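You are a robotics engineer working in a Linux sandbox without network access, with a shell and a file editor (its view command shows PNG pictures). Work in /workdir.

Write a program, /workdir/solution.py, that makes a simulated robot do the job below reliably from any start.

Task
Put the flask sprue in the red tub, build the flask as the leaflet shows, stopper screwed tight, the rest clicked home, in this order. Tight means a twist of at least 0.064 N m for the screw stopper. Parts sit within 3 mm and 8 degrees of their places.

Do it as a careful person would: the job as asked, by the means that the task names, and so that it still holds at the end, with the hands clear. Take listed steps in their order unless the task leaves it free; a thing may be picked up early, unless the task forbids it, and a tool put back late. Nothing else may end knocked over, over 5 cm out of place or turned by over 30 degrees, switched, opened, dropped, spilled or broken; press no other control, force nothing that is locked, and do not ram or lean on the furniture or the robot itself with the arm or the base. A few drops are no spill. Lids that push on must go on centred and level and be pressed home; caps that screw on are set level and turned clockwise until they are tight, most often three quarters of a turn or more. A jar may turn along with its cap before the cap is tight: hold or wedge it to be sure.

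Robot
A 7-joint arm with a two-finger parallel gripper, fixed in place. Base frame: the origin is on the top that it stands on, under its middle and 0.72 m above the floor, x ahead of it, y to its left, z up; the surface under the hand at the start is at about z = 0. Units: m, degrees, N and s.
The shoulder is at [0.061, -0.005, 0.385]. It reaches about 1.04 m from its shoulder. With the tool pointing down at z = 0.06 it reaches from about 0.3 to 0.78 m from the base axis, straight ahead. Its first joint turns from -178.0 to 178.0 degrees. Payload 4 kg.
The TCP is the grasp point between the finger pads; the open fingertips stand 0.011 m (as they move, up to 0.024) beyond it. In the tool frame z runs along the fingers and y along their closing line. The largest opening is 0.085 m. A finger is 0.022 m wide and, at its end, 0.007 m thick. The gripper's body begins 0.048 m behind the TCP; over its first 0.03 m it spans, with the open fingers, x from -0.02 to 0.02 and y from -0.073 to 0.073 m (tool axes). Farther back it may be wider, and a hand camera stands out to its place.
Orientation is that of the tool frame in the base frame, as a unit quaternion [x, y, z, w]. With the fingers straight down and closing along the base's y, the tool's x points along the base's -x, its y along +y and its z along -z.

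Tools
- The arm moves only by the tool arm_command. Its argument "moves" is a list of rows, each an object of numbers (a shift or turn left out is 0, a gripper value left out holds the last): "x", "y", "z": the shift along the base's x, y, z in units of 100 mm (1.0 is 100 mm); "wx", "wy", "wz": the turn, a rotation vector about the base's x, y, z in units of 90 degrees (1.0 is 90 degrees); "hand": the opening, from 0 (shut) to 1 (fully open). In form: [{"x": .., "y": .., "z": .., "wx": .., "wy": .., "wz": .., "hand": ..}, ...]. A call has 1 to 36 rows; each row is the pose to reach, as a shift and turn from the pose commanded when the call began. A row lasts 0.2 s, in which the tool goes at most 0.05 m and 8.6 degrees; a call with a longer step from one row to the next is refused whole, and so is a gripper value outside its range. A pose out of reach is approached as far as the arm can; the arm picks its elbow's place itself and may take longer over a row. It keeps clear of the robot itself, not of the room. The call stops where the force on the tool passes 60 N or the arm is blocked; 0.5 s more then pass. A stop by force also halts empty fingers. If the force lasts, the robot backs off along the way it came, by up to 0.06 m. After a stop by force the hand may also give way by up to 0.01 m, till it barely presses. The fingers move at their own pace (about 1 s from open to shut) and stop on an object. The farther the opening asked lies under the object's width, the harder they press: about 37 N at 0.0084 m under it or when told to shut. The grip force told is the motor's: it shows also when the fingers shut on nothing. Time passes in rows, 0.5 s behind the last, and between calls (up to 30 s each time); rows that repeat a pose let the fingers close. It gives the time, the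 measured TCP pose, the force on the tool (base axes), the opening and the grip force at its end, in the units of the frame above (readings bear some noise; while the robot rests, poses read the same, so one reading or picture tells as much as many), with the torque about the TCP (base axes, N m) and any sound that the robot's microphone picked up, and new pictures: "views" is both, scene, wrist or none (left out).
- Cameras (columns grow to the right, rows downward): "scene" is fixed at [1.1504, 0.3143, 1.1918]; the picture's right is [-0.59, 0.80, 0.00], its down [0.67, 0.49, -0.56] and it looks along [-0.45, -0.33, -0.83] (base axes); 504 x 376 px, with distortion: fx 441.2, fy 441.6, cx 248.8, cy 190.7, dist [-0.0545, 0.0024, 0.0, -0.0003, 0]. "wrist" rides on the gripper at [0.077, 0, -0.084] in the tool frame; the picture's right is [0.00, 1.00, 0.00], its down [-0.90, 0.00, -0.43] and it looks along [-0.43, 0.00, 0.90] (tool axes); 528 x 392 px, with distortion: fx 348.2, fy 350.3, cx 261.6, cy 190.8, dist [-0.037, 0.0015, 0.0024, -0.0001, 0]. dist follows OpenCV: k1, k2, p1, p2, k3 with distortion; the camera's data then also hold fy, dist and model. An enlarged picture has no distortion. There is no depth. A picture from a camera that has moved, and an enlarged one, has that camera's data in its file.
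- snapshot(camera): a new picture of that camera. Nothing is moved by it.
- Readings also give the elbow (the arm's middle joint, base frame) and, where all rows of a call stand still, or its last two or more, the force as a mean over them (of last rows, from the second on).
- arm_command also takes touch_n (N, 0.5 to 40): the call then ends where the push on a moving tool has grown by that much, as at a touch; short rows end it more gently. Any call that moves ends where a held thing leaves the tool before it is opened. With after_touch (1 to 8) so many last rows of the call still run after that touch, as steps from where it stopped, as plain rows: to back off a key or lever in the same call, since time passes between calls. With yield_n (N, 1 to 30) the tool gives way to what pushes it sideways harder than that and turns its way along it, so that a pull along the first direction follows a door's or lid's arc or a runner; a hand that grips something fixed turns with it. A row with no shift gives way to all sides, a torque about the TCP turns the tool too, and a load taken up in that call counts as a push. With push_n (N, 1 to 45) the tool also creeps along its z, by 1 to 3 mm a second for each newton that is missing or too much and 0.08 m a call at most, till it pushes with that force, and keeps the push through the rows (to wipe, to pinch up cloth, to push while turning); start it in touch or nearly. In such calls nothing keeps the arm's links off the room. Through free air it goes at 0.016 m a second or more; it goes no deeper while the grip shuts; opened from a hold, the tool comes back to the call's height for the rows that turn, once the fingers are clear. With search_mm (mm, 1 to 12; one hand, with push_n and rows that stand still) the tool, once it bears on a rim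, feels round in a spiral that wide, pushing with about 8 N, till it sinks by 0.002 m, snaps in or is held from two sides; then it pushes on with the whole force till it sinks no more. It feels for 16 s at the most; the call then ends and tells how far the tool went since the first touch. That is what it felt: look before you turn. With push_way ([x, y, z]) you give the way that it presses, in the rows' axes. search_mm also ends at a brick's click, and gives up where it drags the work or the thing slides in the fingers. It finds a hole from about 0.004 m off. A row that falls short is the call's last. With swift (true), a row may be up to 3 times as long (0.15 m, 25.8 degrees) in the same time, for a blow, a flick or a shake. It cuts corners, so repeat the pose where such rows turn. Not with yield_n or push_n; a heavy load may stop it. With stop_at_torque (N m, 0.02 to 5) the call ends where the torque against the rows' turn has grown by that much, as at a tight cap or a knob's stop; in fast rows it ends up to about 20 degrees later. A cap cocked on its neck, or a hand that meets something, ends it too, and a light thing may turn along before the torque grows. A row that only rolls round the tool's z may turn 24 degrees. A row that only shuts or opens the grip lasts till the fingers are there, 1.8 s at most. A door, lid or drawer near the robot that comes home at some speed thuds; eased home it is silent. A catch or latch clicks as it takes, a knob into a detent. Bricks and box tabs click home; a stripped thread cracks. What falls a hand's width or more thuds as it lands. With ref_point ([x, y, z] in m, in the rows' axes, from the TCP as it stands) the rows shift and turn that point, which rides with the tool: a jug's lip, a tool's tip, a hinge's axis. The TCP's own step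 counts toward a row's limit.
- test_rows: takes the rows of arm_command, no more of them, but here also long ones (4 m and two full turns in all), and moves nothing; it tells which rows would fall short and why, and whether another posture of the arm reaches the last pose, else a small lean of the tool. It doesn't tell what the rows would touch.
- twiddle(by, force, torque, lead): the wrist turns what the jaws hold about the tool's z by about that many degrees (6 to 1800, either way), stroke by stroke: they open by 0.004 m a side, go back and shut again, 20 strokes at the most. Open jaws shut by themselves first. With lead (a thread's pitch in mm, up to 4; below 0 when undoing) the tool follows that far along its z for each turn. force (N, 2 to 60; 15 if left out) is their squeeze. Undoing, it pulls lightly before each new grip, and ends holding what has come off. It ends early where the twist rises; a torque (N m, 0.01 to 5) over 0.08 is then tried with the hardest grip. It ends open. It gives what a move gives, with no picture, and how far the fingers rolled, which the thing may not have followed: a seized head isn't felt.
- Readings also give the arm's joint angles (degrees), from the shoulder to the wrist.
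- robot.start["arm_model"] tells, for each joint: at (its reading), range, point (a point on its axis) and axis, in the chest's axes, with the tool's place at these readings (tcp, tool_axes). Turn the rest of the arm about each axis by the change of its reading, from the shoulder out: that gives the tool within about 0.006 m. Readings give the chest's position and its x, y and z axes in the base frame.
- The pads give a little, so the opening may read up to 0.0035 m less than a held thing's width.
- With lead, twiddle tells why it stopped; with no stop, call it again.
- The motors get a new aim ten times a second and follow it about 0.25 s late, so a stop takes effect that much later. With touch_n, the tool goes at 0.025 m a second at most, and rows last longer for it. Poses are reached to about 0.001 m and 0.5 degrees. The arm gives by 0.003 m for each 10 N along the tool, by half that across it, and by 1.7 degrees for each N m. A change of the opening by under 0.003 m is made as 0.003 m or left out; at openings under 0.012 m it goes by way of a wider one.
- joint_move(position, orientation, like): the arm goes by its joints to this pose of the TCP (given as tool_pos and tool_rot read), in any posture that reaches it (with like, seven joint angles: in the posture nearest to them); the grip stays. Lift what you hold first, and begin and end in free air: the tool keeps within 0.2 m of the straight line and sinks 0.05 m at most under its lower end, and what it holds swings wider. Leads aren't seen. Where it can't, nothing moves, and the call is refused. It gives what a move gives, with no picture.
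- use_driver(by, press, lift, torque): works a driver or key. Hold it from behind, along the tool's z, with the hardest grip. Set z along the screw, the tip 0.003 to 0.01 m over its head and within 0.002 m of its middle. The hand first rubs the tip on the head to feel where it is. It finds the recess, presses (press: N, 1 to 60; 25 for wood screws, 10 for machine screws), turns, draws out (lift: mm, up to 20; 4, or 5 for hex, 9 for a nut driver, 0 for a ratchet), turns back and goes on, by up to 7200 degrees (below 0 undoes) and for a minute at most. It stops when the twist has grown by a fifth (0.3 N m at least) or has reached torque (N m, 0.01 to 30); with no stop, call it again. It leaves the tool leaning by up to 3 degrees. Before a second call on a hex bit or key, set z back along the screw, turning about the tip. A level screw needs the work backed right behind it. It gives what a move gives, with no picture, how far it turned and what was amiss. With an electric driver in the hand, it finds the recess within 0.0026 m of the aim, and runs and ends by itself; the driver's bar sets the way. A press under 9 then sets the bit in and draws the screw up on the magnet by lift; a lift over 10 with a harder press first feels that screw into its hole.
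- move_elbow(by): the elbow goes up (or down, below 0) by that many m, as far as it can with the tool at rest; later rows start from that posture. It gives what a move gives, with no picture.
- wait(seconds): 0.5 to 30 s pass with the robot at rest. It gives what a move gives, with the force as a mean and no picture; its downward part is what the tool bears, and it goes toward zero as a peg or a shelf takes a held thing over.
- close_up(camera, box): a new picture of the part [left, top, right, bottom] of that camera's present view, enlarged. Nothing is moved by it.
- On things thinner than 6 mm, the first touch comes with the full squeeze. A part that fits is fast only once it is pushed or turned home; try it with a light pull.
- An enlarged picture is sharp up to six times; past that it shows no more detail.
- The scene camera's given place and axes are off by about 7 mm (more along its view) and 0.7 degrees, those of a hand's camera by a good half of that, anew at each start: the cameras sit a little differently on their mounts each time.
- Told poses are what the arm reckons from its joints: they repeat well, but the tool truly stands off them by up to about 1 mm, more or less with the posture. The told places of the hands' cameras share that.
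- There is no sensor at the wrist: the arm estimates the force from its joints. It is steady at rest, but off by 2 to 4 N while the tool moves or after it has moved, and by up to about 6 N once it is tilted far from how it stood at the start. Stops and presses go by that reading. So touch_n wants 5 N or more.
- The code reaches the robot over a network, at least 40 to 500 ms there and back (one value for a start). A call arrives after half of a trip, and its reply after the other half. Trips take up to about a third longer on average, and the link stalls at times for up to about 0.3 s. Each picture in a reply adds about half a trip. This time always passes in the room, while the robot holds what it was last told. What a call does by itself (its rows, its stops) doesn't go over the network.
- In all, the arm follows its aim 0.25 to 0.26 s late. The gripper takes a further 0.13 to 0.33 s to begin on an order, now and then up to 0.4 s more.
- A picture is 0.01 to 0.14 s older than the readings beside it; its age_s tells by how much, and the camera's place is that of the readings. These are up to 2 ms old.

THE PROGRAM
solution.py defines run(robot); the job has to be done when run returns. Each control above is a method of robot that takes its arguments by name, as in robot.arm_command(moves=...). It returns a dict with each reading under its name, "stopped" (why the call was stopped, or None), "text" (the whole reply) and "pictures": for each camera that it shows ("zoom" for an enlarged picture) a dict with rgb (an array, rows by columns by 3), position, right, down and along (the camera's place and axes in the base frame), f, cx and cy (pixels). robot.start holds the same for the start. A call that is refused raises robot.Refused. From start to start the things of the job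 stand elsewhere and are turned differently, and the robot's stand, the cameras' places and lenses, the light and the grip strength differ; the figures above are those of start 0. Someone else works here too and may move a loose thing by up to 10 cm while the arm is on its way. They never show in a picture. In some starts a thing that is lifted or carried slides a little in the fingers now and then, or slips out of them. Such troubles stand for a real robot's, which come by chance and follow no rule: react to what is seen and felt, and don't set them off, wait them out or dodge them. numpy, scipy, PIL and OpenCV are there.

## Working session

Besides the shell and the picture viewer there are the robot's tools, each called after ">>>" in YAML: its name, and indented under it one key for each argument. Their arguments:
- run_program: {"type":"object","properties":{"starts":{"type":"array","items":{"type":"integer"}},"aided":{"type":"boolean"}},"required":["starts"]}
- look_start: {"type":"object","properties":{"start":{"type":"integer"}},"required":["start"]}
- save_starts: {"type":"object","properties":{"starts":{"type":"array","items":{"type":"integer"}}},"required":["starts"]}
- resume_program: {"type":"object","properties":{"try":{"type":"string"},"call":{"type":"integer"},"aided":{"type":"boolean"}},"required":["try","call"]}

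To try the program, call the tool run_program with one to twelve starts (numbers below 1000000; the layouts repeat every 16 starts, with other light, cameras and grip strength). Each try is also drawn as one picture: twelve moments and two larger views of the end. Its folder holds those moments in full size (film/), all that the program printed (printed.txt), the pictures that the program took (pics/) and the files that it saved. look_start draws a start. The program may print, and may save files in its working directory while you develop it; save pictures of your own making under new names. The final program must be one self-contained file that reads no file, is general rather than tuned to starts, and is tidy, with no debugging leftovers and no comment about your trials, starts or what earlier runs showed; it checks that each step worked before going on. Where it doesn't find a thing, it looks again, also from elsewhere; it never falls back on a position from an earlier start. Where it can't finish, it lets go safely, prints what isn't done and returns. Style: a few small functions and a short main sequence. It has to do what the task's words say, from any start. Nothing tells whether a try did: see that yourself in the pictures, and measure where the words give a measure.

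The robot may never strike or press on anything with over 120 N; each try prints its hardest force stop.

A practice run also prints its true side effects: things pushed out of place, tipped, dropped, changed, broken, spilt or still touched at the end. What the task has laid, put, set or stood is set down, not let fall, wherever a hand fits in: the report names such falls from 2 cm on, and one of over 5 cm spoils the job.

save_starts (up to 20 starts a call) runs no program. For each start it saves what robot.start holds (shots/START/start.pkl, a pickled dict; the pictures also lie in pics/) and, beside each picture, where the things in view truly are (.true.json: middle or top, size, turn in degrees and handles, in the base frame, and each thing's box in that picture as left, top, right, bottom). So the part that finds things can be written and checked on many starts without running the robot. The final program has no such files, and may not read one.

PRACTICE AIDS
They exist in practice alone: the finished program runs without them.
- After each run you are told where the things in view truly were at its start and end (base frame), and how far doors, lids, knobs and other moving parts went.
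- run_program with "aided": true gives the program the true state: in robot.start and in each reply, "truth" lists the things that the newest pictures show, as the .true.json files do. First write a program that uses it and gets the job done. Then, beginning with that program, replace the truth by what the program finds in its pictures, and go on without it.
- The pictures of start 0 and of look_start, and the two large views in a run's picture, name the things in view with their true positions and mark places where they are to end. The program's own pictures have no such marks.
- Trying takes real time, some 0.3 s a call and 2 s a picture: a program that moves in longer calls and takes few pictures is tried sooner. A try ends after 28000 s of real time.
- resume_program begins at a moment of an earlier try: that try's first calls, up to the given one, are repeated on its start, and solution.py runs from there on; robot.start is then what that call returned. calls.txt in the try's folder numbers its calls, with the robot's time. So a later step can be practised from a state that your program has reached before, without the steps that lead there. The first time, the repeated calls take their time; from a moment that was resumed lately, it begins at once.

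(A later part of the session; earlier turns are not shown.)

```bash
cd /workdir && cat src/20_arm.py src/30_plan.py
```

```text
# ---------------------------------------------------------------- the arm

class Arm:
    """The robot's controls in metres and tool axes, with the latest readings and sounds."""

    def __init__(self, robot):
        self.robot, self.heard, self.mount, self.lens = robot, [], np.zeros(6), robot.start["pictures"]["wrist"]
        self.holding, self.hold, self.asked, self.wood = None, None, 0.085, None
        self.read(robot.start)

    def read(self, reply):
        self.position = np.array(reply["tool_pos"])
        self.axes = Rotation.from_quat(reply["tool_rot"]).as_matrix()
        self.force = np.array(reply["wrist_force"])
        self.opening, self.squeeze, self.joints = reply["grip_width"], reply["finger_force"], reply["joint angles"]
        self.stopped = reply["stopped"] or ("out of reach" if "out of reach" in reply["text"] else None)
        self.heard += re.findall(r"heard: (.*)", reply["text"])
        return reply

    def follow(self, poses, opening=None, step=0.04, **options):
        """Pass through the poses along straight lines. False if the arm was stopped on the way."""
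        self.asked = self.asked if opening is None else opening
        poses = [pose for leg in zip([(self.position, self.axes), *poses], poses) for pose in line(*leg, step)]
        for first in range(0, len(poses), 36):
            rows = []
            for position, axes in poses[first:first + 36]:
                spin = Rotation.from_matrix(axes @ self.axes.T).as_rotvec(degrees=True)
                numbers = np.r_[(position - self.position) * 10, spin / 90].tolist()
                rows.append(dict(zip(("x", "y", "z", "wx", "wy", "wz"), numbers)))
                if opening is not None:
                    rows[-1]["hand"] = float(np.clip(opening / 0.085, 0.0, 1.0))
            self.read(self.robot.arm_command(moves=rows, **options))
            if self.stopped:
                return False
        return True

    def move(self, position, axes=None, step=0.03, **options):
        return self.follow([(position, self.axes if axes is None else axes)], step=step, **options)

    def settle(self, position, axes):
        """Go there, then make up for what the arm fell short."""
        return self.move(position, axes) and self.move(position, axes)

    def rise(self, by, **options):
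        return self.move(self.position + by * UP, **options)

    def grip(self, opening):
        self.follow([(self.position, self.axes)], opening=opening)

    def gripping(self):
        return self.opening > self.asked + 0.002

    def has_heard(self, sound):
        return any(sound in sounds for sounds in self.heard)

    def push(self, force, rows=6, **options):
        """Press straight down with this force."""
        self.follow([(self.position, self.axes)] * rows, push_n=force, push_way=[0, 0, -1], **options)

    def swing(self, goal):
        """Go to this posture by the joints, in short legs, so that the elbow stays up."""
        way = np.abs(goal - self.joints)
        there = way.max() < 12 and np.linalg.norm(stance(goal)[0] - self.position) < 0.01
        for joints in () if there else np.linspace(self.joints, goal, int(way[:6].max() / 50) + 2)[1:]:
            position, axes = stance(joints)[:2]
            try:
                self.read(self.robot.joint_move(position=position.tolist(), like=joints.tolist(),
                                                orientation=Rotation.from_matrix(axes).as_quat().tolist()))
            except self.robot.Refused:
                self.move(position, axes)
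            if self.stopped:
                return False
        return True

    def look(self, at=None, size=0.0):
        """A picture from the hand's camera, enlarged to show a ball of this size round that point."""
        rows, across = self.lens["rgb"].shape[:2]
        box = np.array([0, 0, across, rows])
        if at is not None:
            seen = (at - self.position - self.axes @ CAMERA_AT) @ self.axes @ CAMERA_AXES
            half = np.clip(self.lens["f"] * size / 2 / seen[2] / rows, 0.085, 0.5) * box[2:]
            middle = np.clip(seen[:2] / seen[2] * self.lens["f"] + box[2:] / 2, half, box[2:] - half)
            box = np.r_[middle - half, middle + half].astype(int)
        return View(self.robot.close_up(camera="wrist", box=box.tolist())["pictures"]["zoom"], self)


# ---------------------------------------------------------------- room to move

ENOUGH = 0.005
STAND = [(0.06, 0.0, 0.055, 0.42), (-0.07, 0.165, 0.04, 2.0), (0.0, 0.0, 0.125, 0.06)]
PLATE_MIDDLE, PLATE_HALF = np.array([0.01, 0.042, 0.0]), np.array([0.111, 0.173, 0.103])


def columns(name, thing):
    """Upright cylinders (x, y, radius, top) that cover the thing; with the leaflet, the wall behind it too."""
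    if name == "leaflet":
        spots = [(-0.016 - back, b, 0.022, 0.04 + 0.235 * min(1, back / 0.14))
                 for back in np.linspace(0, 0.17, 8) for b in np.linspace(-0.2, 0.2, 17)]
        spots += [(-0.24, b, 0.04, 2.0) for b in np.linspace(-0.7, 0.7, 29)]
    elif name == "tub":
        spots = [(a, b, 0.013, 0.046) for a in np.linspace(-0.047, 0.047, 7) for b in np.linspace(-0.047, 0.047, 7)]
    elif name == "fixture":
        spots = [(a, b, 0.012, 0.0105 if min(abs(a), abs(b)) > 0.05 else 0.006)
                 for a in np.linspace(-0.055, 0.055, 8) for b in np.linspace(-0.055, 0.055, 8)] + [(0, 0, 0.056, 0.013)]
    elif name == "shell" and thing.lying:
        spots = ([(a, b, 0.025, 0.097) for a in np.linspace(0.018, 0.135, 7) for b in (-0.024, 0.024)]
                 + [(0.15, 0, 0.042, 0.09), (0.172, 0, 0.03, 0.078)]
                 + [(a, 0, 0.007, 0.053) for a in np.linspace(0.2, 0.245, 6)]
                 + [(a, b, 0.015, 0.04) for a in np.linspace(0.055, 0.13, 5) for b in (-0.066, 0.066)])
    elif thing.lying:
        part = PARTS[name]
        spots = [(a, 0, part.radius, 2 * part.radius) for a in np.linspace(0.1, 0.9, 5) * part.height]
    elif name == "shell":
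        spots = [(0, 0, 0.049, 0.17), (0, 0, 0.038, 0.187), (0, 0, 0.03, 0.195), (0, 0, 0.006, 0.248),
                 (0.06, 0, 0.012, 0.143), (0.078, 0, 0.012, 0.143)]
    elif name == "liner":
        spots = [(0, 0, 0.039, 0.156), (0, 0, 0.02, 0.169)]
    else:
        spots = [(0, 0, PARTS[name].radius, PARTS[name].height)]
    ahead, left, base = heading(thing.yaw), heading(thing.yaw + 90), thing.at[2] * thing.upright
    return [(*(thing.at + a * ahead + b * left)[:2], radius, base + top) for a, b, radius, top in spots]


def obstacles(things, but=()):
    return np.array(STAND + [c for name, thing in things.items() if name not in but for c in columns(name, thing)])


def hand_balls(opening):
    """Balls (x, y, z, radius) in the tool frame that cover the fingers, the gripper, the cameras and the wrist."""
    tip, half = fingertip(opening), opening / 2
    finger = [(half + 0.006, tip - back, 0.0065) for back in (0.006, 0.016, 0.027)]
    finger += [(half + 0.017, tip - 0.047, 0.012), (0.034 + 0.62 * half, -0.052, 0.013), (0.048 + 0.25 * half, -0.075, 0.013)]
    balls = [(x, side * y, z, radius) for y, z, radius in finger for x in (-0.006, 0.006) for side in (-1, 1)]
    balls += [(0, y, -0.07, 0.021) for y in (-0.018, 0.018)] + [(0.06, y, -0.148, 0.026) for y in (-0.022, 0.022)]
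    balls += [(-0.044, 0, -0.102, 0.02), (0.084, 0, -0.095, 0.02), (0, 0, -0.125, 0.04)]
    return np.array(balls + [(0, 0, z, 0.045) for z in (-0.17, -0.215, -0.26, -0.31)])


def gap(balls, blocks):
    """The least distance from the balls to the cylinders and to the plate of the robot's stand."""
    across = np.hypot(balls[:, None, 0] - blocks[:, 0], balls[:, None, 1] - blocks[:, 1]) - blocks[:, 2]
    plate = (np.abs(balls[:, :3] - PLATE_MIDDLE) - PLATE_HALF).max(axis=1)
    return (np.c_[np.maximum(across, balls[:, None, 2] - blocks[:, 3]), plate] - balls[:, 3:]).min()


def room(position, axes, opening, blocks):
    """How far hand and forearm stay from the obstacles, and all but the fingers from the table."""
    elbow, wrist = stance(posture(position, axes))[2:]
    balls = hand_balls(opening)
    balls[:, :3] = position + balls[:, :3] @ axes.T
    balls = np.vstack([balls, np.c_[np.linspace(wrist, elbow, 6), np.full(6, 0.048)]])
    return min(gap(balls, blocks), (balls[12:, 2] - balls[12:, 3]).min())


def climb(position, axes, height):
    """Poses straight up to this height, drawn in where the arm is too short, as far as the wrist can follow."""
    levels = np.linspace(position[2], height, int(abs(height - position[2]) / 0.035) + 2)
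    poses = [(within_reach(np.r_[position[:2], z], axes), axes) for z in levels]
    return poses[:1] + list(itertools.takewhile(lambda pose: supple(*pose), poses[1:]))


def chord(start, end, height):
    """Postures in short legs from one to the other, with the tool on a straight line at this height as far as the arm allows."""
    def miss(arm, wrist, aim):
        return (stance(np.r_[arm[:2], 0.0, arm[2], wrist])[0] - SHOULDER - aim) * [1, 1, 3]

    count, postures = int(np.abs(end - start)[:6].max() / 45) + 2, []
    first, last = (stance(joints)[0] - SHOULDER for joints in (start, end))
    for joints, aim, swing in zip(*(np.linspace(*pair, count) for pair in ((start, end), (first, last), (bearing(first), bearing(last))))):
        out = max(np.hypot(*aim[:2]), min(np.hypot(*first[:2]), np.hypot(*last[:2]), 0.35))
        aim = out * heading(swing) + max(aim[2], height - SHOULDER[2]) * UP
        low, high = np.array([-175.0, min(start[1], end[1], 0.0), 10.0]), np.array([175.0, 120.0, 138.0])
        joints[[0, 1, 3]] = least_squares(miss, np.clip(joints[[0, 1, 3]], low, high), bounds=(low, high), args=(joints[4:], aim),
                                          x_scale=100.0, xtol=1e-3).x
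        postures.append(joints)
    return postures


def travel(arm, position, axes, blocks, opening=None):
    """Rise, swing over everything and come down at the pose."""
    widest, load = max(arm.opening, opening or 0.0), load_balls(arm.holding, arm.hold)

    def clearance(at, turned):
        balls = np.c_[at + load[:, :3] @ turned.T, load[:, 3]]
        return min((balls[:, 2] - balls[:, 3]).min(), gap(balls, blocks), room(at, turned, widest, blocks), 0.02)

    best = -np.inf
    for height in np.arange(min(max(arm.position[2], position[2]), 0.55), 0.6, 0.02):
        ways = climb(arm.position, arm.axes, height), climb(position, axes, height)[::-1]
        ends = posture(*ways[0][-1], arm.joints), posture(*ways[1][0])
        over = [ends[0], *chord(*ends, height), ends[1]]
        least = min(clearance(*stance(joints)[:2]) for leg in zip(over[1:-2], over[2:-1]) for joints in np.linspace(*leg, 10))
        if least > best + 0.002:
            best, (up, down), postures = least, ways, over
        if best > 0.0175:
            break
    if best < min(clearance(*up[-1]), 0.0) - 0.002:
        raise Trouble("there is no free way for the arm")
    if not (arm.follow(up[1:]) and all(map(arm.swing, postures)) and arm.follow(down, None if arm.holding else opening)):
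        raise Trouble(f"the arm was stopped on its way: {arm.stopped}")


def load_balls(name, hold):
    """Balls in the tool frame that cover what the hand holds."""
    if name not in PARTS:
        return np.array([[0.0, 0.0, 0.01, 0.035 if name else 0.015]])
    part = PARTS[name]
    balls = [(*hold.point(height), part.radius) for height in np.linspace(part.radius, max(part.radius, part.tip), 4)]
    return np.array(balls + ([(*hold.point(0.09), 0.088)] if name == "shell" else []))


def grip_pose(part, thing, yaw, lean):
    """Where the tool stands when it holds the part. Yaw and lean count in the part's own axes, turned over if it is upside down."""
    axes, side, tip = attitude(yaw, lean), 1.0 if lean >= 0 else -1.0, part.tip
    beyond = np.interp(abs(lean), [0, 45, 65, 80], [-0.011, -0.001, 0.004, 0.013])
    if thing.lying:
        beyond = min(beyond, part.radius - 0.002 - 0.022 * np.cos(np.radians(lean)))
    elif not thing.upright:
        thing, tip = Thing(thing.point(part.height)), max(part.height - part.shoulder - 0.005, 0.002)
    position = tip * UP + side * beyond * heading(yaw) + axes @ [side * 0.011, part.aside, -fingertip(part.width)]
    return thing.at + thing.axes @ position, thing.axes @ axes


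def ease(pose, opening, blocks):
    """The room round the hand, as far as it matters, less a little for a twisted wrist."""
    if not reachable(*pose):
        return -1.0
    return min(room(*pose, opening, blocks), 0.018) - 1e-5 * np.abs(posture(*pose)[4::2]).sum()


def best_grip(part, places, blocks, lean=0):
    """The easiest grip with this lean that suits all these places, as (ease, yaw, lean)."""
    yaws = [bearing(-places[0].axes[2]) + 180 * (lean < 0)] if places[0].lying else part.yaws
    return max((min(ease(grip_pose(part, place, yaw, lean), part.opening, blocks) for place in places), yaw, lean) for yaw in yaws)


def grips(name, thing, blocks):
    """The grips (ease, yaw, lean) that leave room for the hand: the roomy ones with the best lean first."""
    sizes = range(0, 66, 10) if thing.upright else (80, 85, 90, 75) if PARTS[name].height > 0.1 else (45, 55, 35)
    found = [grip for size in sizes
             for grip in sorted((best_grip(PARTS[name], [thing], blocks, lean) for lean in {size, -size}), reverse=True)]
    return sorted((grip for grip in found if grip[0] > 0.001), key=lambda grip: -min(grip[0], ENOUGH))


def best_turn(part, hold, spot, blocks):
    """The easiest way to have the held part stand at this spot, or lie there if it is held from below, as (ease, place)."""
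    across, along = hold.axes[::2, 2]
    axes = attitude(0, bearing(-np.sign(across) * np.array([-across, along]))) @ hold.axes if along > 0.3 else np.eye(3)
    places = [resting(part, spot, turn(UP, yaw) @ axes) for yaw in range(0, 360, 15)]
    return max(((ease(carrying(hold, place), part.opening, blocks), place) for place in places), key=lambda pair: pair[0])


def free_place(name, hold, table, blocks, near):
    """A roomy place on the table, near these points, where the held part can be set down and taken again; or None."""
    part, grid = PARTS[name], level_grid((0.12, -0.7), (0.8, 0.7), cell=0.015).reshape(-1, 3)
    spots = np.array([spot for spot in grid
                      if 0.3 < np.linalg.norm((spot - SHOULDER)[:2]) < 0.66 and inside(table, spot) > part.radius + 0.03])
    wide = blocks[:, 2] + 0.03 * (blocks[:, 3] > 0.08) + 0.04 * (name == "shell") * (blocks[:, 3] > 0.03)
    gaps = (np.linalg.norm(spots[:, None, :2] - blocks[:, :2], axis=2) - wide).min(axis=1) - part.radius
    merit = np.minimum(gaps, 0.035) - 0.02 * sum(np.linalg.norm(spots - point, axis=1) for point in near)
    best = 0.0, None
    for index in [index for index in np.argsort(-merit) if gaps[index] > 0.008][:80]:
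        free, place = best_turn(part, hold, spots[index], blocks)
        free = min(free, best_grip(part, [place], blocks, 45 * place.lying)[0] - ENOUGH / 2)
        best = (free, place) if free > best[0] + 0.001 else best
        if free > 1.4 * ENOUGH:
            break
    return best[1]
```

```bash
cd /workdir && cat src/40_see.py src/45_find.py
```

```text
# ---------------------------------------------------------------- pictures

CELL = 0.002
ROUND = np.array([heading(angle) for angle in range(0, 360, 20)])


class View:
    """A picture with its camera, whose mount is corrected by what the arm has measured."""

    def __init__(self, picture, arm):
        self.picture, self.rgb, self.known = picture, picture["rgb"].astype(np.float32), {}
        self.tones = tones(cv2.GaussianBlur(self.rgb, (0, 0), 0.7))
        arm.wood = wood_tone(self.tones) if arm.wood is None else arm.wood
        self.tones -= arm.wood
        self.remount(arm.mount)
        self.free = np.ones(self.rgb.shape[:2], np.float32)
        for block in finger_blocks(arm.opening):
            corners = self.project(arm.position + block @ arm.axes.T)
            cv2.fillConvexPoly(self.free, cv2.convexHull(corners.astype(np.int32)), 0.0)

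    def remount(self, mount):
        told = Rotation.from_matrix(np.column_stack([self.picture[key] for key in ("right", "down", "along")]))
        self.origin = self.picture["position"] + told.apply(mount[:3])
        self.axes = (told * Rotation.from_rotvec(mount[3:])).as_matrix()
        return self

    def project(self, points):
        seen = (points - self.origin) @ self.axes
        return seen[..., :2] / np.maximum(seen[..., 2:], 0.01) * self.picture["f"] + [self.picture["cx"], self.picture["cy"]]

    def on_level(self, pixels, height):
        rays = (pixels - [self.picture["cx"], self.picture["cy"]]) / self.picture["f"] @ self.axes[:, :2].T + self.axes[:, 2]
        return self.origin + rays * (height - self.origin[2]) / rays[..., 2:]

    def likeness(self, colour):
        """For each pixel, from 0 to 1, how well it has this colour."""
        if colour not in self.known:
            low, high = np.float32(COLOURS[colour]).T
            off = np.maximum(np.maximum(low - self.tones, self.tones - high), 0) / np.float32([0.25, 0.05, 0.06])
            self.known[colour] = np.exp(-(off * off).sum(axis=2)) * self.free
        return self.known[colour]

    def sample(self, image, points):
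        """The image's values at a two-dimensional array of points; zero outside the picture."""
        return cv2.remap(image, self.project(points).astype(np.float32), None, cv2.INTER_LINEAR)


def finger_blocks(opening):
    """The corners, in the tool frame, of blocks that cover the pads and their links."""
    half, tip = opening / 2, fingertip(opening)
    pad = [(0.011, half - 0.001, half + 0.009, tip), (0.012, half - 0.001, half + 0.0145, tip - 0.006),
           (0.012, half - 0.001, half + 0.0145, tip - 0.04)]
    link = [(0.012, half + 0.006, half + 0.018, tip - 0.018), (0.018, half + 0.004, half + 0.034, tip - 0.042),
            (0.02, 0.008, half + 0.04, -0.06)]
    return [np.array([(x * deep, side * y, z) for deep, *ys, z in block for y in ys for x in (-1, 1)])
            for block in (pad, link) for side in (-1, 1)]


def tones(rgb):
    """Brightness, redness and blueness, as logarithms."""
    red, green, blue = np.moveaxis(np.log(rgb + 8.0), -1, 0)
    return np.stack([green, red - green, blue - green], axis=-1)


def wood_tone(picture):
    """The tones of the table in a picture of it: those of the warmest colour that fills much of its brighter half."""
    pixels = picture.reshape(-1, 3)
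    bright = pixels[pixels[:, 0] > np.median(pixels[:, 0])]
    warm = np.array_split(bright[np.argsort(bright[:, 1] - bright[:, 2])], 5)[3]
    return np.median(pixels[(np.abs(pixels - np.median(warm, axis=0)) < [0.5, 0.06, 0.08]).all(axis=1)], axis=0)


def level_grid(low, high, height=0.0, cell=CELL):
    x, y = np.meshgrid(np.arange(low[0], high[0], cell), np.arange(low[1], high[1], cell))
    return np.stack([x, y, np.full_like(x, height)], axis=-1)


def hull(points):
    return cv2.convexHull(np.float32(points[:, :2]))


def inside(polygon, point):
    return cv2.pointPolygonTest(polygon, (float(point[0]), float(point[1])), True)


def find_table(views, spot, fixture):
    """The outline of the wooden top round this spot, as far as the views show it; square with the fixture, if that is known."""
    grid = level_grid(spot - 0.9, spot + 0.9, cell=0.006)
    wood = np.max([view.sample(view.likeness("wood") * (view.tones[..., 0] > -0.35), grid) for view in views], axis=0)
    patches = cv2.connectedComponents(cv2.morphologyEx(np.uint8(wood > 0.8), cv2.MORPH_OPEN, np.ones((5, 5))))[1]
    large = np.flatnonzero(np.bincount(patches[(np.linalg.norm(grid - spot, axis=2) < 0.55) & (patches > 0)]) > 500)
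    points = np.vstack([spot + 0.05 * ROUND, grid[np.isin(patches, large)]])
    if fixture:
        points = points @ fixture.axes
        points = np.array(list(itertools.product(*zip(points.min(axis=0), points.max(axis=0))))) @ fixture.axes.T
    return hull(points)


def next_station(table, views, blocks):
    """The pose, high up and well within the table's edges, that shows the most of what these views show least."""
    cells = np.array([cell for cell in level_grid((-1, -1), (1, 1), cell=0.04).reshape(-1, 3)
                      if inside(table, cell) > -0.1 and 0.15 < np.linalg.norm(cell) < 1.05])

    def shows(origin, axes):
        seen = (cells - origin) @ axes
        across, down = np.abs(seen[:, 0] / seen[:, 2]), seen[:, 1] / seen[:, 2]
        return (across < 0.65) & (down > -0.5) & (down < np.where(across < 0.3, 0.5, 0.12))

    def merit(pose):
        eye = pose[0] + pose[1] @ CAMERA_AT
        again = any(np.linalg.norm(eye - view.origin) < 0.07 for view in views)
        return wanted @ shows(eye, pose[1] @ CAMERA_AXES) + 800 * min(inside(table, eye) - 0.17, 0.0) - 300 * again

    wanted = 0.25 ** sum(shows(view.origin, view.axes).astype(int) for view in views) * np.ones(len(cells))
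    poses = [(SHOULDER * [1, 1, 0] + out * heading(swing) + 0.42 * UP, attitude(swing, lean))
             for out, lean in ((0.29, 0), (0.34, 10), (0.39, 15), (0.5, 20), (0.61, 20), (0.72, 25)) for swing in range(-150, 151, 6)]
    return next(pose for pose in sorted(poses, key=merit, reverse=True) if room(*pose, 0.085, blocks) > 0.035)


# ---------------------------------------------------------------- fitting outlines

def outline(section, eye):
    """The visible creases and limbs of a turned part, as points and tangents in its own frame."""
    points, tangents, sides = [], [], np.roll(section, -1, axis=0) - section
    for (r, z), before, (wider, higher) in zip(section, np.roll(sides, 1, axis=0), sides):
        outs = np.array([heading(angle) for angle in np.linspace(0, 360, int(3000 * r), endpoint=False)]).reshape(-1, 3)
        facing = [up * (outs @ eye - r) - out * (eye[2] - z) for out, up in (before, (wider, higher))]
        outs = outs[(facing[0] * facing[1] < 0) | (abs(wrap(bearing((wider, higher)) - bearing(before))) > 25)]
        points += list(r * outs + z * UP)
        tangents += list(np.cross(UP, outs))
        cosine = (r + wider / higher * (eye[2] - z)) / (np.hypot(*eye[:2]) + 1e-6) if r > 0 and higher > 0 else 1.0
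        for side in (-1, 1) if abs(cosine) < 1 else ():
            out = heading(bearing(eye) + side * np.degrees(np.arccos(cosine)))
            for up in np.arange(0.001, higher, 0.002):
                points.append((r + wider / higher * up) * out + (z + up) * UP)
                tangents.append(UP + wider / higher * out)
    points, solid = np.array(points), np.zeros((1100, 300), np.uint8)
    solid = cv2.erode(cv2.fillPoly(solid, [np.int32(section * 5000 + [0, 5])], 1), np.ones((3, 3)))
    sight = (eye - points) / np.linalg.norm(eye - points, axis=1, keepdims=True)
    rays = points[:, None] + sight[:, None] * np.linspace(0.022, 0.46, 120)[:, None] ** 2
    places = np.stack([np.hypot(rays[..., 0], rays[..., 1]), rays[..., 2] + 0.001], axis=-1) * 5000
    seen = ~cv2.remap(solid, places.astype(np.float32), None, cv2.INTER_NEAREST).any(axis=1)
    return points[seen], np.array(tangents)[seen]


def edge_scores(view, section, thing, twists, blur):
    """For each small twist (shift, turn) of the thing: how well its outline then lies on edges of the picture."""
    points, tangents = (local @ thing.axes.T for local in outline(section, (view.origin - thing.at) @ thing.axes))
    free = view.sample(view.free, (thing.at + points)[None])[0] > 0.99
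    if free.sum() < 0.25 * len(free):
        return np.zeros(len(twists))
    points, tangents = points[free], tangents[free]
    along = view.project(thing.at + points + 1e-4 * tangents) - view.project(thing.at + points)
    u, v = (along / np.linalg.norm(along, axis=1, keepdims=True)).T
    smooth = cv2.GaussianBlur(tones(view.rgb), (0, 0), blur) * np.float32([0.3, 0.45, 0.45]) * blur
    right, down = cv2.Sobel(smooth, -1, 1, 0), cv2.Sobel(smooth, -1, 0, 1)
    tensor = np.dstack([(right * right).sum(2), (right * down).sum(2), (down * down).sum(2)])
    arms = points - thing.axes[:, 2] * section[:, 1].max() / 2
    moved = thing.at + points + twists[:, None, :3] + np.cross(twists[:, None, 3:], arms)
    contrast = np.sqrt(np.abs((view.sample(tensor, moved) * np.c_[v * v, -2 * u * v, u * u]).sum(axis=2)))
    return (contrast / (contrast + 0.12)).mean(axis=1)


def fit(views, section, thing, freedoms):
    """The pose, within these twists either way, at which the outline fits best, and how well it stands out."""
    pixel = np.linalg.norm(views[0].origin - thing.point(section[:, 1].max())) / views[0].picture["f"]
    freedoms, middle = np.array(freedoms, float), section[:, 1].max() / 2

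    def scores(twists, blur):
        return np.mean([edge_scores(view, section, thing, twists, max(1.0, blur / pixel)) for view in views], axis=0)

    for steps, scale in ((7 if len(freedoms) < 3 else 4, 1.0), (3, 0.25), (2, 0.07), (2, 0.02)):
        twists = np.array(list(itertools.product(np.linspace(-scale, scale, 2 * steps + 1), repeat=len(freedoms)))) @ freedoms
        best = twists[np.argmax(scores(twists, 0.5 * np.abs(twists[:, :3]).max() / steps) - 1e-3 * np.linalg.norm(twists, axis=1))]
        thing = twisted(thing, middle, best)
    around = scores(np.array(shifts(*(size * heading(angle) for size in (0.0, 0.004, 0.007) for angle in range(0, 360, 45)))), 0.0003)
    return thing, around[0] - around[8:].mean()


def twisted(thing, height, twist):
    """The thing after a small shift and a small turn about its axis's point at this height."""
    axes = Rotation.from_rotvec(twist[3:]).as_matrix() @ thing.axes
    return Thing(thing.point(height) + twist[:3] - height * axes[:, 2], axes=axes)


def shifts(*vectors):
    return [np.r_[vector, 0, 0, 0] for vector in vectors]


def turns(*vectors):
    return [np.r_[0, 0, 0, vector] for vector in vectors]


# ---------------------------------------------------------------- finding things

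def square(half):
    return lambda ahead, left: np.maximum(np.abs(ahead), np.abs(left)) - half


def ring(inner, outer):
    return lambda ahead, left: np.maximum(np.hypot(ahead, left) - outer, inner - np.hypot(ahead, left))


def side_view(part):
    """The shape of a part that lies on its side."""
    rim = part.section[np.flatnonzero(part.section[:, 1] == 0)[-1]:np.argmax(part.section[:, 1]) + 1]
    return lambda ahead, left: np.maximum(np.abs(left) - np.interp(ahead + part.height / 2, rim[:, 1], rim[:, 0]),
                                          np.abs(ahead) - part.height / 2)


def leaflet_foot(ahead, left):
    """The shape of the strip along the leaflet's lower edge; what lies behind it does not count."""
    return np.where(ahead > -0.03, np.maximum(ahead, np.abs(left) - 0.21), 1.0)


def matches(views, area, colour, level, shape, reach, yaws=(0.0,), count=1, margin=0.12):
    """The places (score, point, yaw) in the area where this shape, on this level, has the colour and stands out from the table."""
    corners = area.reshape(-1, 2)
    grid = level_grid(corners.min(axis=0) - 0.2, corners.max(axis=0) + 0.2, level)
    sums = np.float32([0.0, 0.0, 0.002])
    for view in views:
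        weight = np.float32((view.origin[2] - level) / np.linalg.norm(view.origin - grid, axis=2, keepdims=True)) ** 8
        sums = sums + weight * view.sample(np.dstack([view.likeness(colour), view.likeness("wood"), view.free]), grid)
    own, wood = sums[..., 0] / sums[..., 2], sums[..., 1] / sums[..., 2]
    reach, best, turned, found = np.ceil(reach / CELL + 6) * CELL, np.zeros_like(own), np.zeros_like(own), []
    for yaw in yaws:
        local = level_grid((-reach, -reach), (reach + CELL / 2,) * 2) @ turn(UP, yaw)
        outside = shape(local[..., 0], local[..., 1])
        core, rim = (mask / mask.sum() for mask in (outside < -0.0005, (outside > 0.003) & (outside < 0.011)))
        score = cv2.filter2D(own, -1, core - 0.7 * rim) * (0.6 + 0.4 * cv2.filter2D(wood, -1, rim))
        best, turned = np.maximum(best, score), np.where(score > best, yaw, turned)
    while len(found) < count and best.max() > 0.1:
        cell = np.unravel_index(np.argmax(best), best.shape)
        if inside(area, grid[cell]) > -margin:
            found.append((float(best[cell]), grid[cell] * [1, 1, 0], float(turned[cell])))
        best[np.linalg.norm(grid - grid[cell], axis=2) < 0.025] = -1.0
    return found


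FITTINGS = {
    "fixture": dict(colour="black", level=0.006, shape=square(0.065), reach=0.093, yaws=range(0, 90, 3), margin=-0.06),
    "tub": dict(colour="red", level=0.03, shape=square(0.056), reach=0.08, yaws=range(0, 90, 5)),
    "leaflet": dict(colour="paper", level=0.004, shape=leaflet_foot, reach=0.215, yaws=range(0, 360, 3), margin=-0.03),
}


def find_fittings(views, area, names):
    """The fixture, the tub and the leaflet, as far as the pictures show them."""
    return {name: Thing(at, yaw) for name in names for score, at, yaw in matches(views, area, **FITTINGS[name]) if score > 0.3}


def silhouette_score(views, part, thing):
    """How much more of the part's colour there is inside its silhouette than just round it."""
    skin = thing.at + (part.section[:, None, :1] * ROUND + part.section[:, None, 1:] * UP).reshape(-1, 3) @ thing.axes.T
    own, shown = np.zeros(3), np.ones(3)
    for view in views:
        rim = np.int32(hull(view.project(skin)).round())
        (left, top), (right, bottom) = np.maximum([rim.min(axis=(0, 1)) - 8, rim.max(axis=(0, 1)) + 8], 0)
        zones = np.zeros_like(view.free[top:bottom, left:right], np.uint8)
        if zones.size:
            cv2.fillConvexPoly(cv2.polylines(zones, [rim - [left, top]], True, 1, 10), rim - [left, top], 2)
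            own += np.bincount(zones.ravel(), view.likeness(part.colour)[top:bottom, left:right].ravel(), 3)
            shown += np.bincount(zones.ravel(), view.free[top:bottom, left:right].ravel(), 3)
    return (own / shown) @ [0, -1, 1]


def slide_to_silhouette(views, part, thing):
    """Slide and turn the thing over the table while its silhouette fits better; returns (score, thing)."""
    best = silhouette_score(views, part, thing), thing
    for step in part.radius * np.array([0.5, 0.5, 0.25, 0.25, 0.12, 0.12, 0.06]):
        tries = [twisted(best[1], part.height / 2, sign * twist) for twist in on_table(best[1], step) for sign in (1, -1)]
        best = max([best, *((silhouette_score(views, part, other), other) for other in tries)], key=lambda pair: pair[0])
    return best


def sightings(views, area, name, fallen):
    """The likeliest places of a part, by its colour and then by its outline, as (score, thing)."""
    part = PARTS[name]
    widest = part.section[part.section[:, 0] > 0.8 * part.radius]
    outer, level = widest[np.argmax(widest[:, 1])]
    hollow = part.section[:, 0].min() if part.aside else -1.0
    guesses = [(score, Thing(at)) for score, at, _ in matches(views, area, part.colour, level, ring(hollow, outer), outer, count=3)]
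    if fallen or name == "shell":
        things = [thing for _, thing in guesses]
        things += [resting(part, thing.at, turn([1, 0, 0], 180)) for thing in things if part.height < 0.1]
        things += [resting(part, at, Thing(at, yaw, part.lies, 61.0).axes) for _, at, yaw in
                   matches(views, area, part.colour, part.radius, side_view(part), np.hypot(part.radius, part.height / 2), range(0, 360, 5))]
        guesses = [slide_to_silhouette(views, part, thing) for thing in things]
    found = []
    for score, thing in guesses:
        top = thing.point(part.height)[None, None]
        near = sorted((view for view in views if view.sample(view.free, top)[0, 0] > 0.5),
                      key=lambda view: np.linalg.norm(view.origin - top))[:2]
        if near:
            thing, sharp = max((fit([view], part.section, thing, on_table(thing, 0.008)) for view in near), key=lambda pair: pair[1])
            found.append((score + 2 * sharp, thing))
    return found


def on_table(thing, by):
    """The freedoms of a thing that rests on a level surface."""
    return shifts([by, 0, 0], [0, by, 0]) + (turns([0, 0, 10 * by]) if thing.lying else [])


def covers(name, thing, point):
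    spots = np.array(columns(name, thing))
    return (np.linalg.norm(spots[:, :2] - point[:2], axis=1) < spots[:, 2] - 0.004).any()


def find_parts(views, area, names, things, count=3):
    """The named parts, each at its likeliest place that nothing else takes up."""
    seen = [(score, name, thing) for name in names for score, thing in sightings(views, area, name, count)]
    found = {}
    for score, name, thing in sorted(seen, key=lambda entry: -entry[0]):
        taken = any(covers(other, there, thing.point(0.01)) for other, there in {**things, **found}.items()
                    if other not in names or other in found)
        if score > 0.45 and name not in found and not taken:
            found[name] = thing
    return found


# ---------------------------------------------------------------- calibration

def bolts(x, y, yaw):
    return np.array([[x, y, 0.0093] + 0.0752 * heading(yaw + corner) for corner in (45, 135, 225, 315)])


def bright_spots(view):
    """The middles of the bright spots that are as large and as round as a bolt's head."""
    grey, scale = cv2.GaussianBlur(view.rgb.min(axis=2), (0, 0), 0.7), view.picture["f"] / view.origin[2]
    window = np.ones((int(0.016 * scale) | 1,) * 2)
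    top, ground = cv2.dilate(grey, window), cv2.morphologyEx(grey, cv2.MORPH_OPEN, window)
    _, _, boxes, middles = cv2.connectedComponentsWithStats(np.uint8((grey > (top + ground) / 2) & (top > 1.5 * ground + 10)))
    return [middle for (_, _, wide, high, size), middle in zip(boxes, middles)
            if 25e-6 < size / scale ** 2 < 130e-6 and max(wide, high) < 1.5 * min(wide, high) and size > 0.55 * wide * high]


def calibrate(arm, fixture):
    """Measure the fixture and the camera's mount together, from the four bolts as seen from five poses."""
    seen, swing = [], bearing(fixture.at - SHOULDER)
    for aside, height, yaw in ((0.06, 0.31, -90), (0, 0.2, -90), (0, 0.2, 0), (0, 0.2, 90), (-0.06, 0.31, 90)):
        travel(arm, fixture.at + aside * heading(swing + 90) + height * UP, attitude(swing + yaw), obstacles({}))
        view = arm.look(fixture.at, 0.19)
        seen += [(view, number, spot) for spot in bright_spots(view)
                 for number, bolt in enumerate(bolts(*fixture.at[:2], fixture.yaw))
                 if np.linalg.norm(view.on_level(spot, bolt[2]) - bolt) < 0.02]

    def misses(guess):
        pixels = [view.remount(guess[3:]).project(bolts(*guess[:3])[number]) - spot for view, number, spot in seen]
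        return np.r_[np.ravel(pixels), guess[3:6] / 0.013, guess[6:] / 0.023]

    guess = np.r_[fixture.at[:2], fixture.yaw, arm.mount]
    for loss in ("soft_l1", "cauchy"):
        guess = least_squares(misses, guess, x_scale=[1e-3, 1e-3, 0.1] + [1e-3] * 6, loss=loss).x
    if (np.abs(misses(guess)[:-6].reshape(-1, 2)).max(axis=1, initial=0) < 1.5).sum() < 9:
        raise Trouble("the fixture's bolts were not seen")
    arm.mount = guess[3:]
    return Thing(np.r_[guess[:2], 0.0], guess[2])
```

```bash
cd /workdir && cat src/50_handle.py
```

```text
# ---------------------------------------------------------------- handling parts

class Bench:
    """What is known of the table, at whose middle the fixed camera looks: where the things are and which parts are built in."""

    def __init__(self, robot):
        position, along = (np.array(robot.start["pictures"]["scene"][key]) for key in ("position", "along"))
        self.middle = position - along * position[2] / along[2]
        self.table = hull(self.middle + 0.12 * ROUND)
        self.things, self.built, self.surveyed, self.pried = {}, [], False, False

    def loose(self):
        return [name for name in PARTS if name not in self.built]

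    def require(self, *names):
        for name in names:
            if name not in self.things:
                raise Trouble(f"the {name} was not found")

    def handle_yaw(self):
        """The leaflet shows the handle towards the fixture's edge that is on the reader's right."""
        edge = self.things["fixture"].yaw
        return edge + 90 * round((self.things["leaflet"].yaw + 90 - edge) / 90)

    def obstacles_for(self, name, but):
        """The obstacles, with the flask as high as it will be when this part's turn comes."""
        flask = Thing(self.things["fixture"].at + 0.014 * UP, self.handle_yaw())
        index = list(PARTS).index(name)
        return np.vstack([obstacles(self.things, but), columns("foot" if index < 3 else "liner" if index < 6 else "shell", flask)])


def draw_in(arm, bench):
    """Bring the hand over the table and stand the upper arm upright, from where the arm can take any posture."""
    arm.move(np.r_[arm.position[:2], 0.42])
    swing = bearing(bench.middle - SHOULDER)
    twist = (arm.joints[0] + arm.joints[2] - swing) / 2
    arm.swing(np.array([swing + twist, 0.0, twist, 105.0, 0.0, 75.0, arm.joints[6]]))


def survey(arm, bench):
    """Look over the whole table for the loose things, from more places if one is missing."""
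    things, views = bench.things, []
    for count in range(1, 19):
        travel(arm, *next_station(bench.table, views, obstacles(things)), obstacles(things), 0.085)
        views.append(arm.look())
        if count > 2 and "fixture" not in things:
            things.update({name: calibrate(arm, thing) for name, thing in find_fittings(views, bench.table, ["fixture"]).items()})
        views = [view.remount(arm.mount) for view in views]
        if not bench.surveyed:
            bench.table = find_table(views, bench.middle, things.get("fixture"))
        if count in (10, 14, 18):
            things.update(find_fittings(views, bench.table, ["tub", "leaflet"]))
            for name in bench.loose():
                things.pop(name, None)
            things.update(find_parts(views, bench.table, bench.loose(), things))
            if all(name in things for name in [*FITTINGS, *bench.loose()]):
                break
    bench.require(*FITTINGS)
    bench.surveyed = True


def look_for(arm, bench, name):
    """Find the part again from well above where it was."""
    spot = bench.things[name].at
    axes = attitude(bearing(spot - SHOULDER) + 90)
    travel(arm, np.r_[spot[:2], 0.2 + PARTS[name].height], axes, obstacles(bench.things), 0.085)
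    found = find_parts([arm.look()], hull(spot + 0.01 * ROUND), [name], bench.things)
    if not found:
        raise Trouble(f"the {name} is not where it was")
    bench.things.update(found)


def locate(arm, name, thing, within=0.01):
    """Where the part is exactly, from a close look at where it should be."""
    part = PARTS[name]
    view = arm.look(thing.point(part.tip), 2 * part.radius + 0.04)
    found, sharp = fit([view], part.section, thing, on_table(thing, within))
    if sharp < part.sharp or np.linalg.norm(found.point(part.tip) - thing.point(part.tip)) > 1.3 * within:
        raise Trouble(f"the {name} is not where it was")
    return found


def check_grip(arm):
    if not arm.gripping() or arm.holding in PARTS and abs(arm.opening - PARTS[arm.holding].width) > 0.005:
        raise Trouble(f"the {arm.holding} is not held")


def pick_up(arm, bench, name, yaw, lean):
    part, things = PARTS[name], bench.things
    above = (0.06 if things[name].lying else max(0.04, part.height - part.tip + 0.015)) * UP
    position, axes = grip_pose(part, things[name], yaw, lean)
    travel(arm, position + above, axes, obstacles(things), part.opening)
    things[name] = locate(arm, name, things[name])
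    position, axes = grip_pose(part, things[name], yaw, lean)
    arm.settle(position + above - 0.005 * UP, axes)
    arm.move(position, axes, step=0.005, touch_n=9)
    if arm.position[2] > position[2] + 0.002:
        raise Trouble(f"the fingers met something on their way to the {name}")
    things[name] = locate(arm, name, things[name], within=0.004)
    arm.move(*grip_pose(part, things[name], yaw, lean))
    arm.grip(max(part.width - (0.009 if part.height > 0.1 else 0.005), 0.0))
    arm.holding, arm.hold = name, things.pop(name).seen_from(arm.position, arm.axes)
    arm.hold.at[1] -= arm.hold.point(part.tip)[1] + part.aside
    arm.rise(0.03, step=0.008)
    check_grip(arm)


def measure_hold(arm):
    """See how the part sits in the fingers now."""
    part, thing = PARTS[arm.holding], arm.hold.carried_to(arm.position, arm.axes)
    view = arm.look(thing.point(part.tip), 2 * part.radius + 0.03)
    (_, unmoved), (found, sharp) = (fit([view], part.section, thing, shifts(*(by * arm.axes.T[::2]))) for by in (0.001, 0.007))
    if sharp > max(part.sharp, 1.4 * unmoved):
        arm.hold = found.seen_from(arm.position, arm.axes)


def underside(arm):
    return arm.hold.carried_to(arm.position, arm.axes).at[2]


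def lower(arm, height):
    """Lower the held part until it bears on something, or is a little under this height."""
    arm.rise(min(height - 0.003 - underside(arm), 0.0), step=0.004, touch_n=6)


def let_go(arm, bench):
    name, place = arm.holding, arm.hold.carried_to(arm.position, arm.axes)
    arm.grip(PARTS[name].opening)
    bench.things[name], arm.holding = Thing(place.at, place.yaw), None
    arm.rise(0.05, step=0.015)


def put_down(arm, bench, place):
    """Stand the held part on the table. One that hangs askew in the fingers meets it early, with its edge."""
    name = arm.holding
    position, axes = carrying(arm.hold, place)
    travel(arm, position + 0.035 * UP, axes, obstacles(bench.things))
    check_grip(arm)
    lower(arm, -0.012)
    if underside(arm) > 0.005 + 0.25 * PARTS[name].radius:
        raise Trouble(f"something is in the way of the {name}")
    let_go(arm, bench)
    bench.things[name] = place
    look_for(arm, bench, name)


def stage(arm, bench, name, spared=()):
    """Stand the part where the hand can take it from straight above; first those that are in the way of that."""
    part, things = PARTS[name], bench.things

    def grips_without(*names):
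        return grips(name, things[name], obstacles(things, but=[name, *names]))

    while not grips_without():
        near = {other: np.linalg.norm(things[other].at - things[name].point(part.tip)) for other in bench.loose()
                if other in things and other not in (name, *spared)}
        near = [other for other in sorted(near, key=near.get) if near[other] < 0.3]
        if not grips_without(*near):
            raise Trouble(f"the hand cannot get at the {name}")
        spared = (*spared, max(near, key=lambda other: len(grips_without(other))))
        stage(arm, bench, spared[-1], (*spared, name))
    blocks = bench.obstacles_for(name, but=[] if spared else [name])
    for _, *grip in grips_without():
        hold = things[name].seen_from(*grip_pose(part, things[name], *grip))
        place = free_place(name, hold, bench.table, blocks, near=[things[name].at, things["fixture"].at])
        if place:
            pick_up(arm, bench, name, *grip)
            return put_down(arm, bench, place)
    raise Trouble(f"there is no free place for the {name}")


def clear_fixture(arm, bench):
    """Move the parts that the hand could not get at beside the finished flask."""
    for index, name in enumerate(bench.loose()):
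        if name in bench.things:
            thing, blocks = bench.things[name], bench.obstacles_for(name, but=bench.loose()[:index + 1])
            near = np.linalg.norm(thing.at - bench.things["fixture"].at) < 0.1 + PARTS[name].radius
            if near and PARTS[name].height > 0.04 or not any(grip[0] > 0.6 * ENOUGH for grip in grips(name, thing, blocks)):
                stage(arm, bench, name)


def fetch(arm, bench, name, *goal):
    """Take the part from straight above, with a grip that also suits the goal, if there is one."""
    for _ in range(3):
        if name == "shell" and not bench.things[name].lying:
            measure_shell(arm, bench, PARTS[name].height)
        free, *grip = best_grip(PARTS[name], [bench.things[name], *goal], obstacles(bench.things, but=[name]))
        if free > 0.6 * ENOUGH and not bench.things[name].lying:
            return pick_up(arm, bench, name, *grip)
        stage(arm, bench, name)
    raise Trouble(f"the hand cannot get at the {name}")
```

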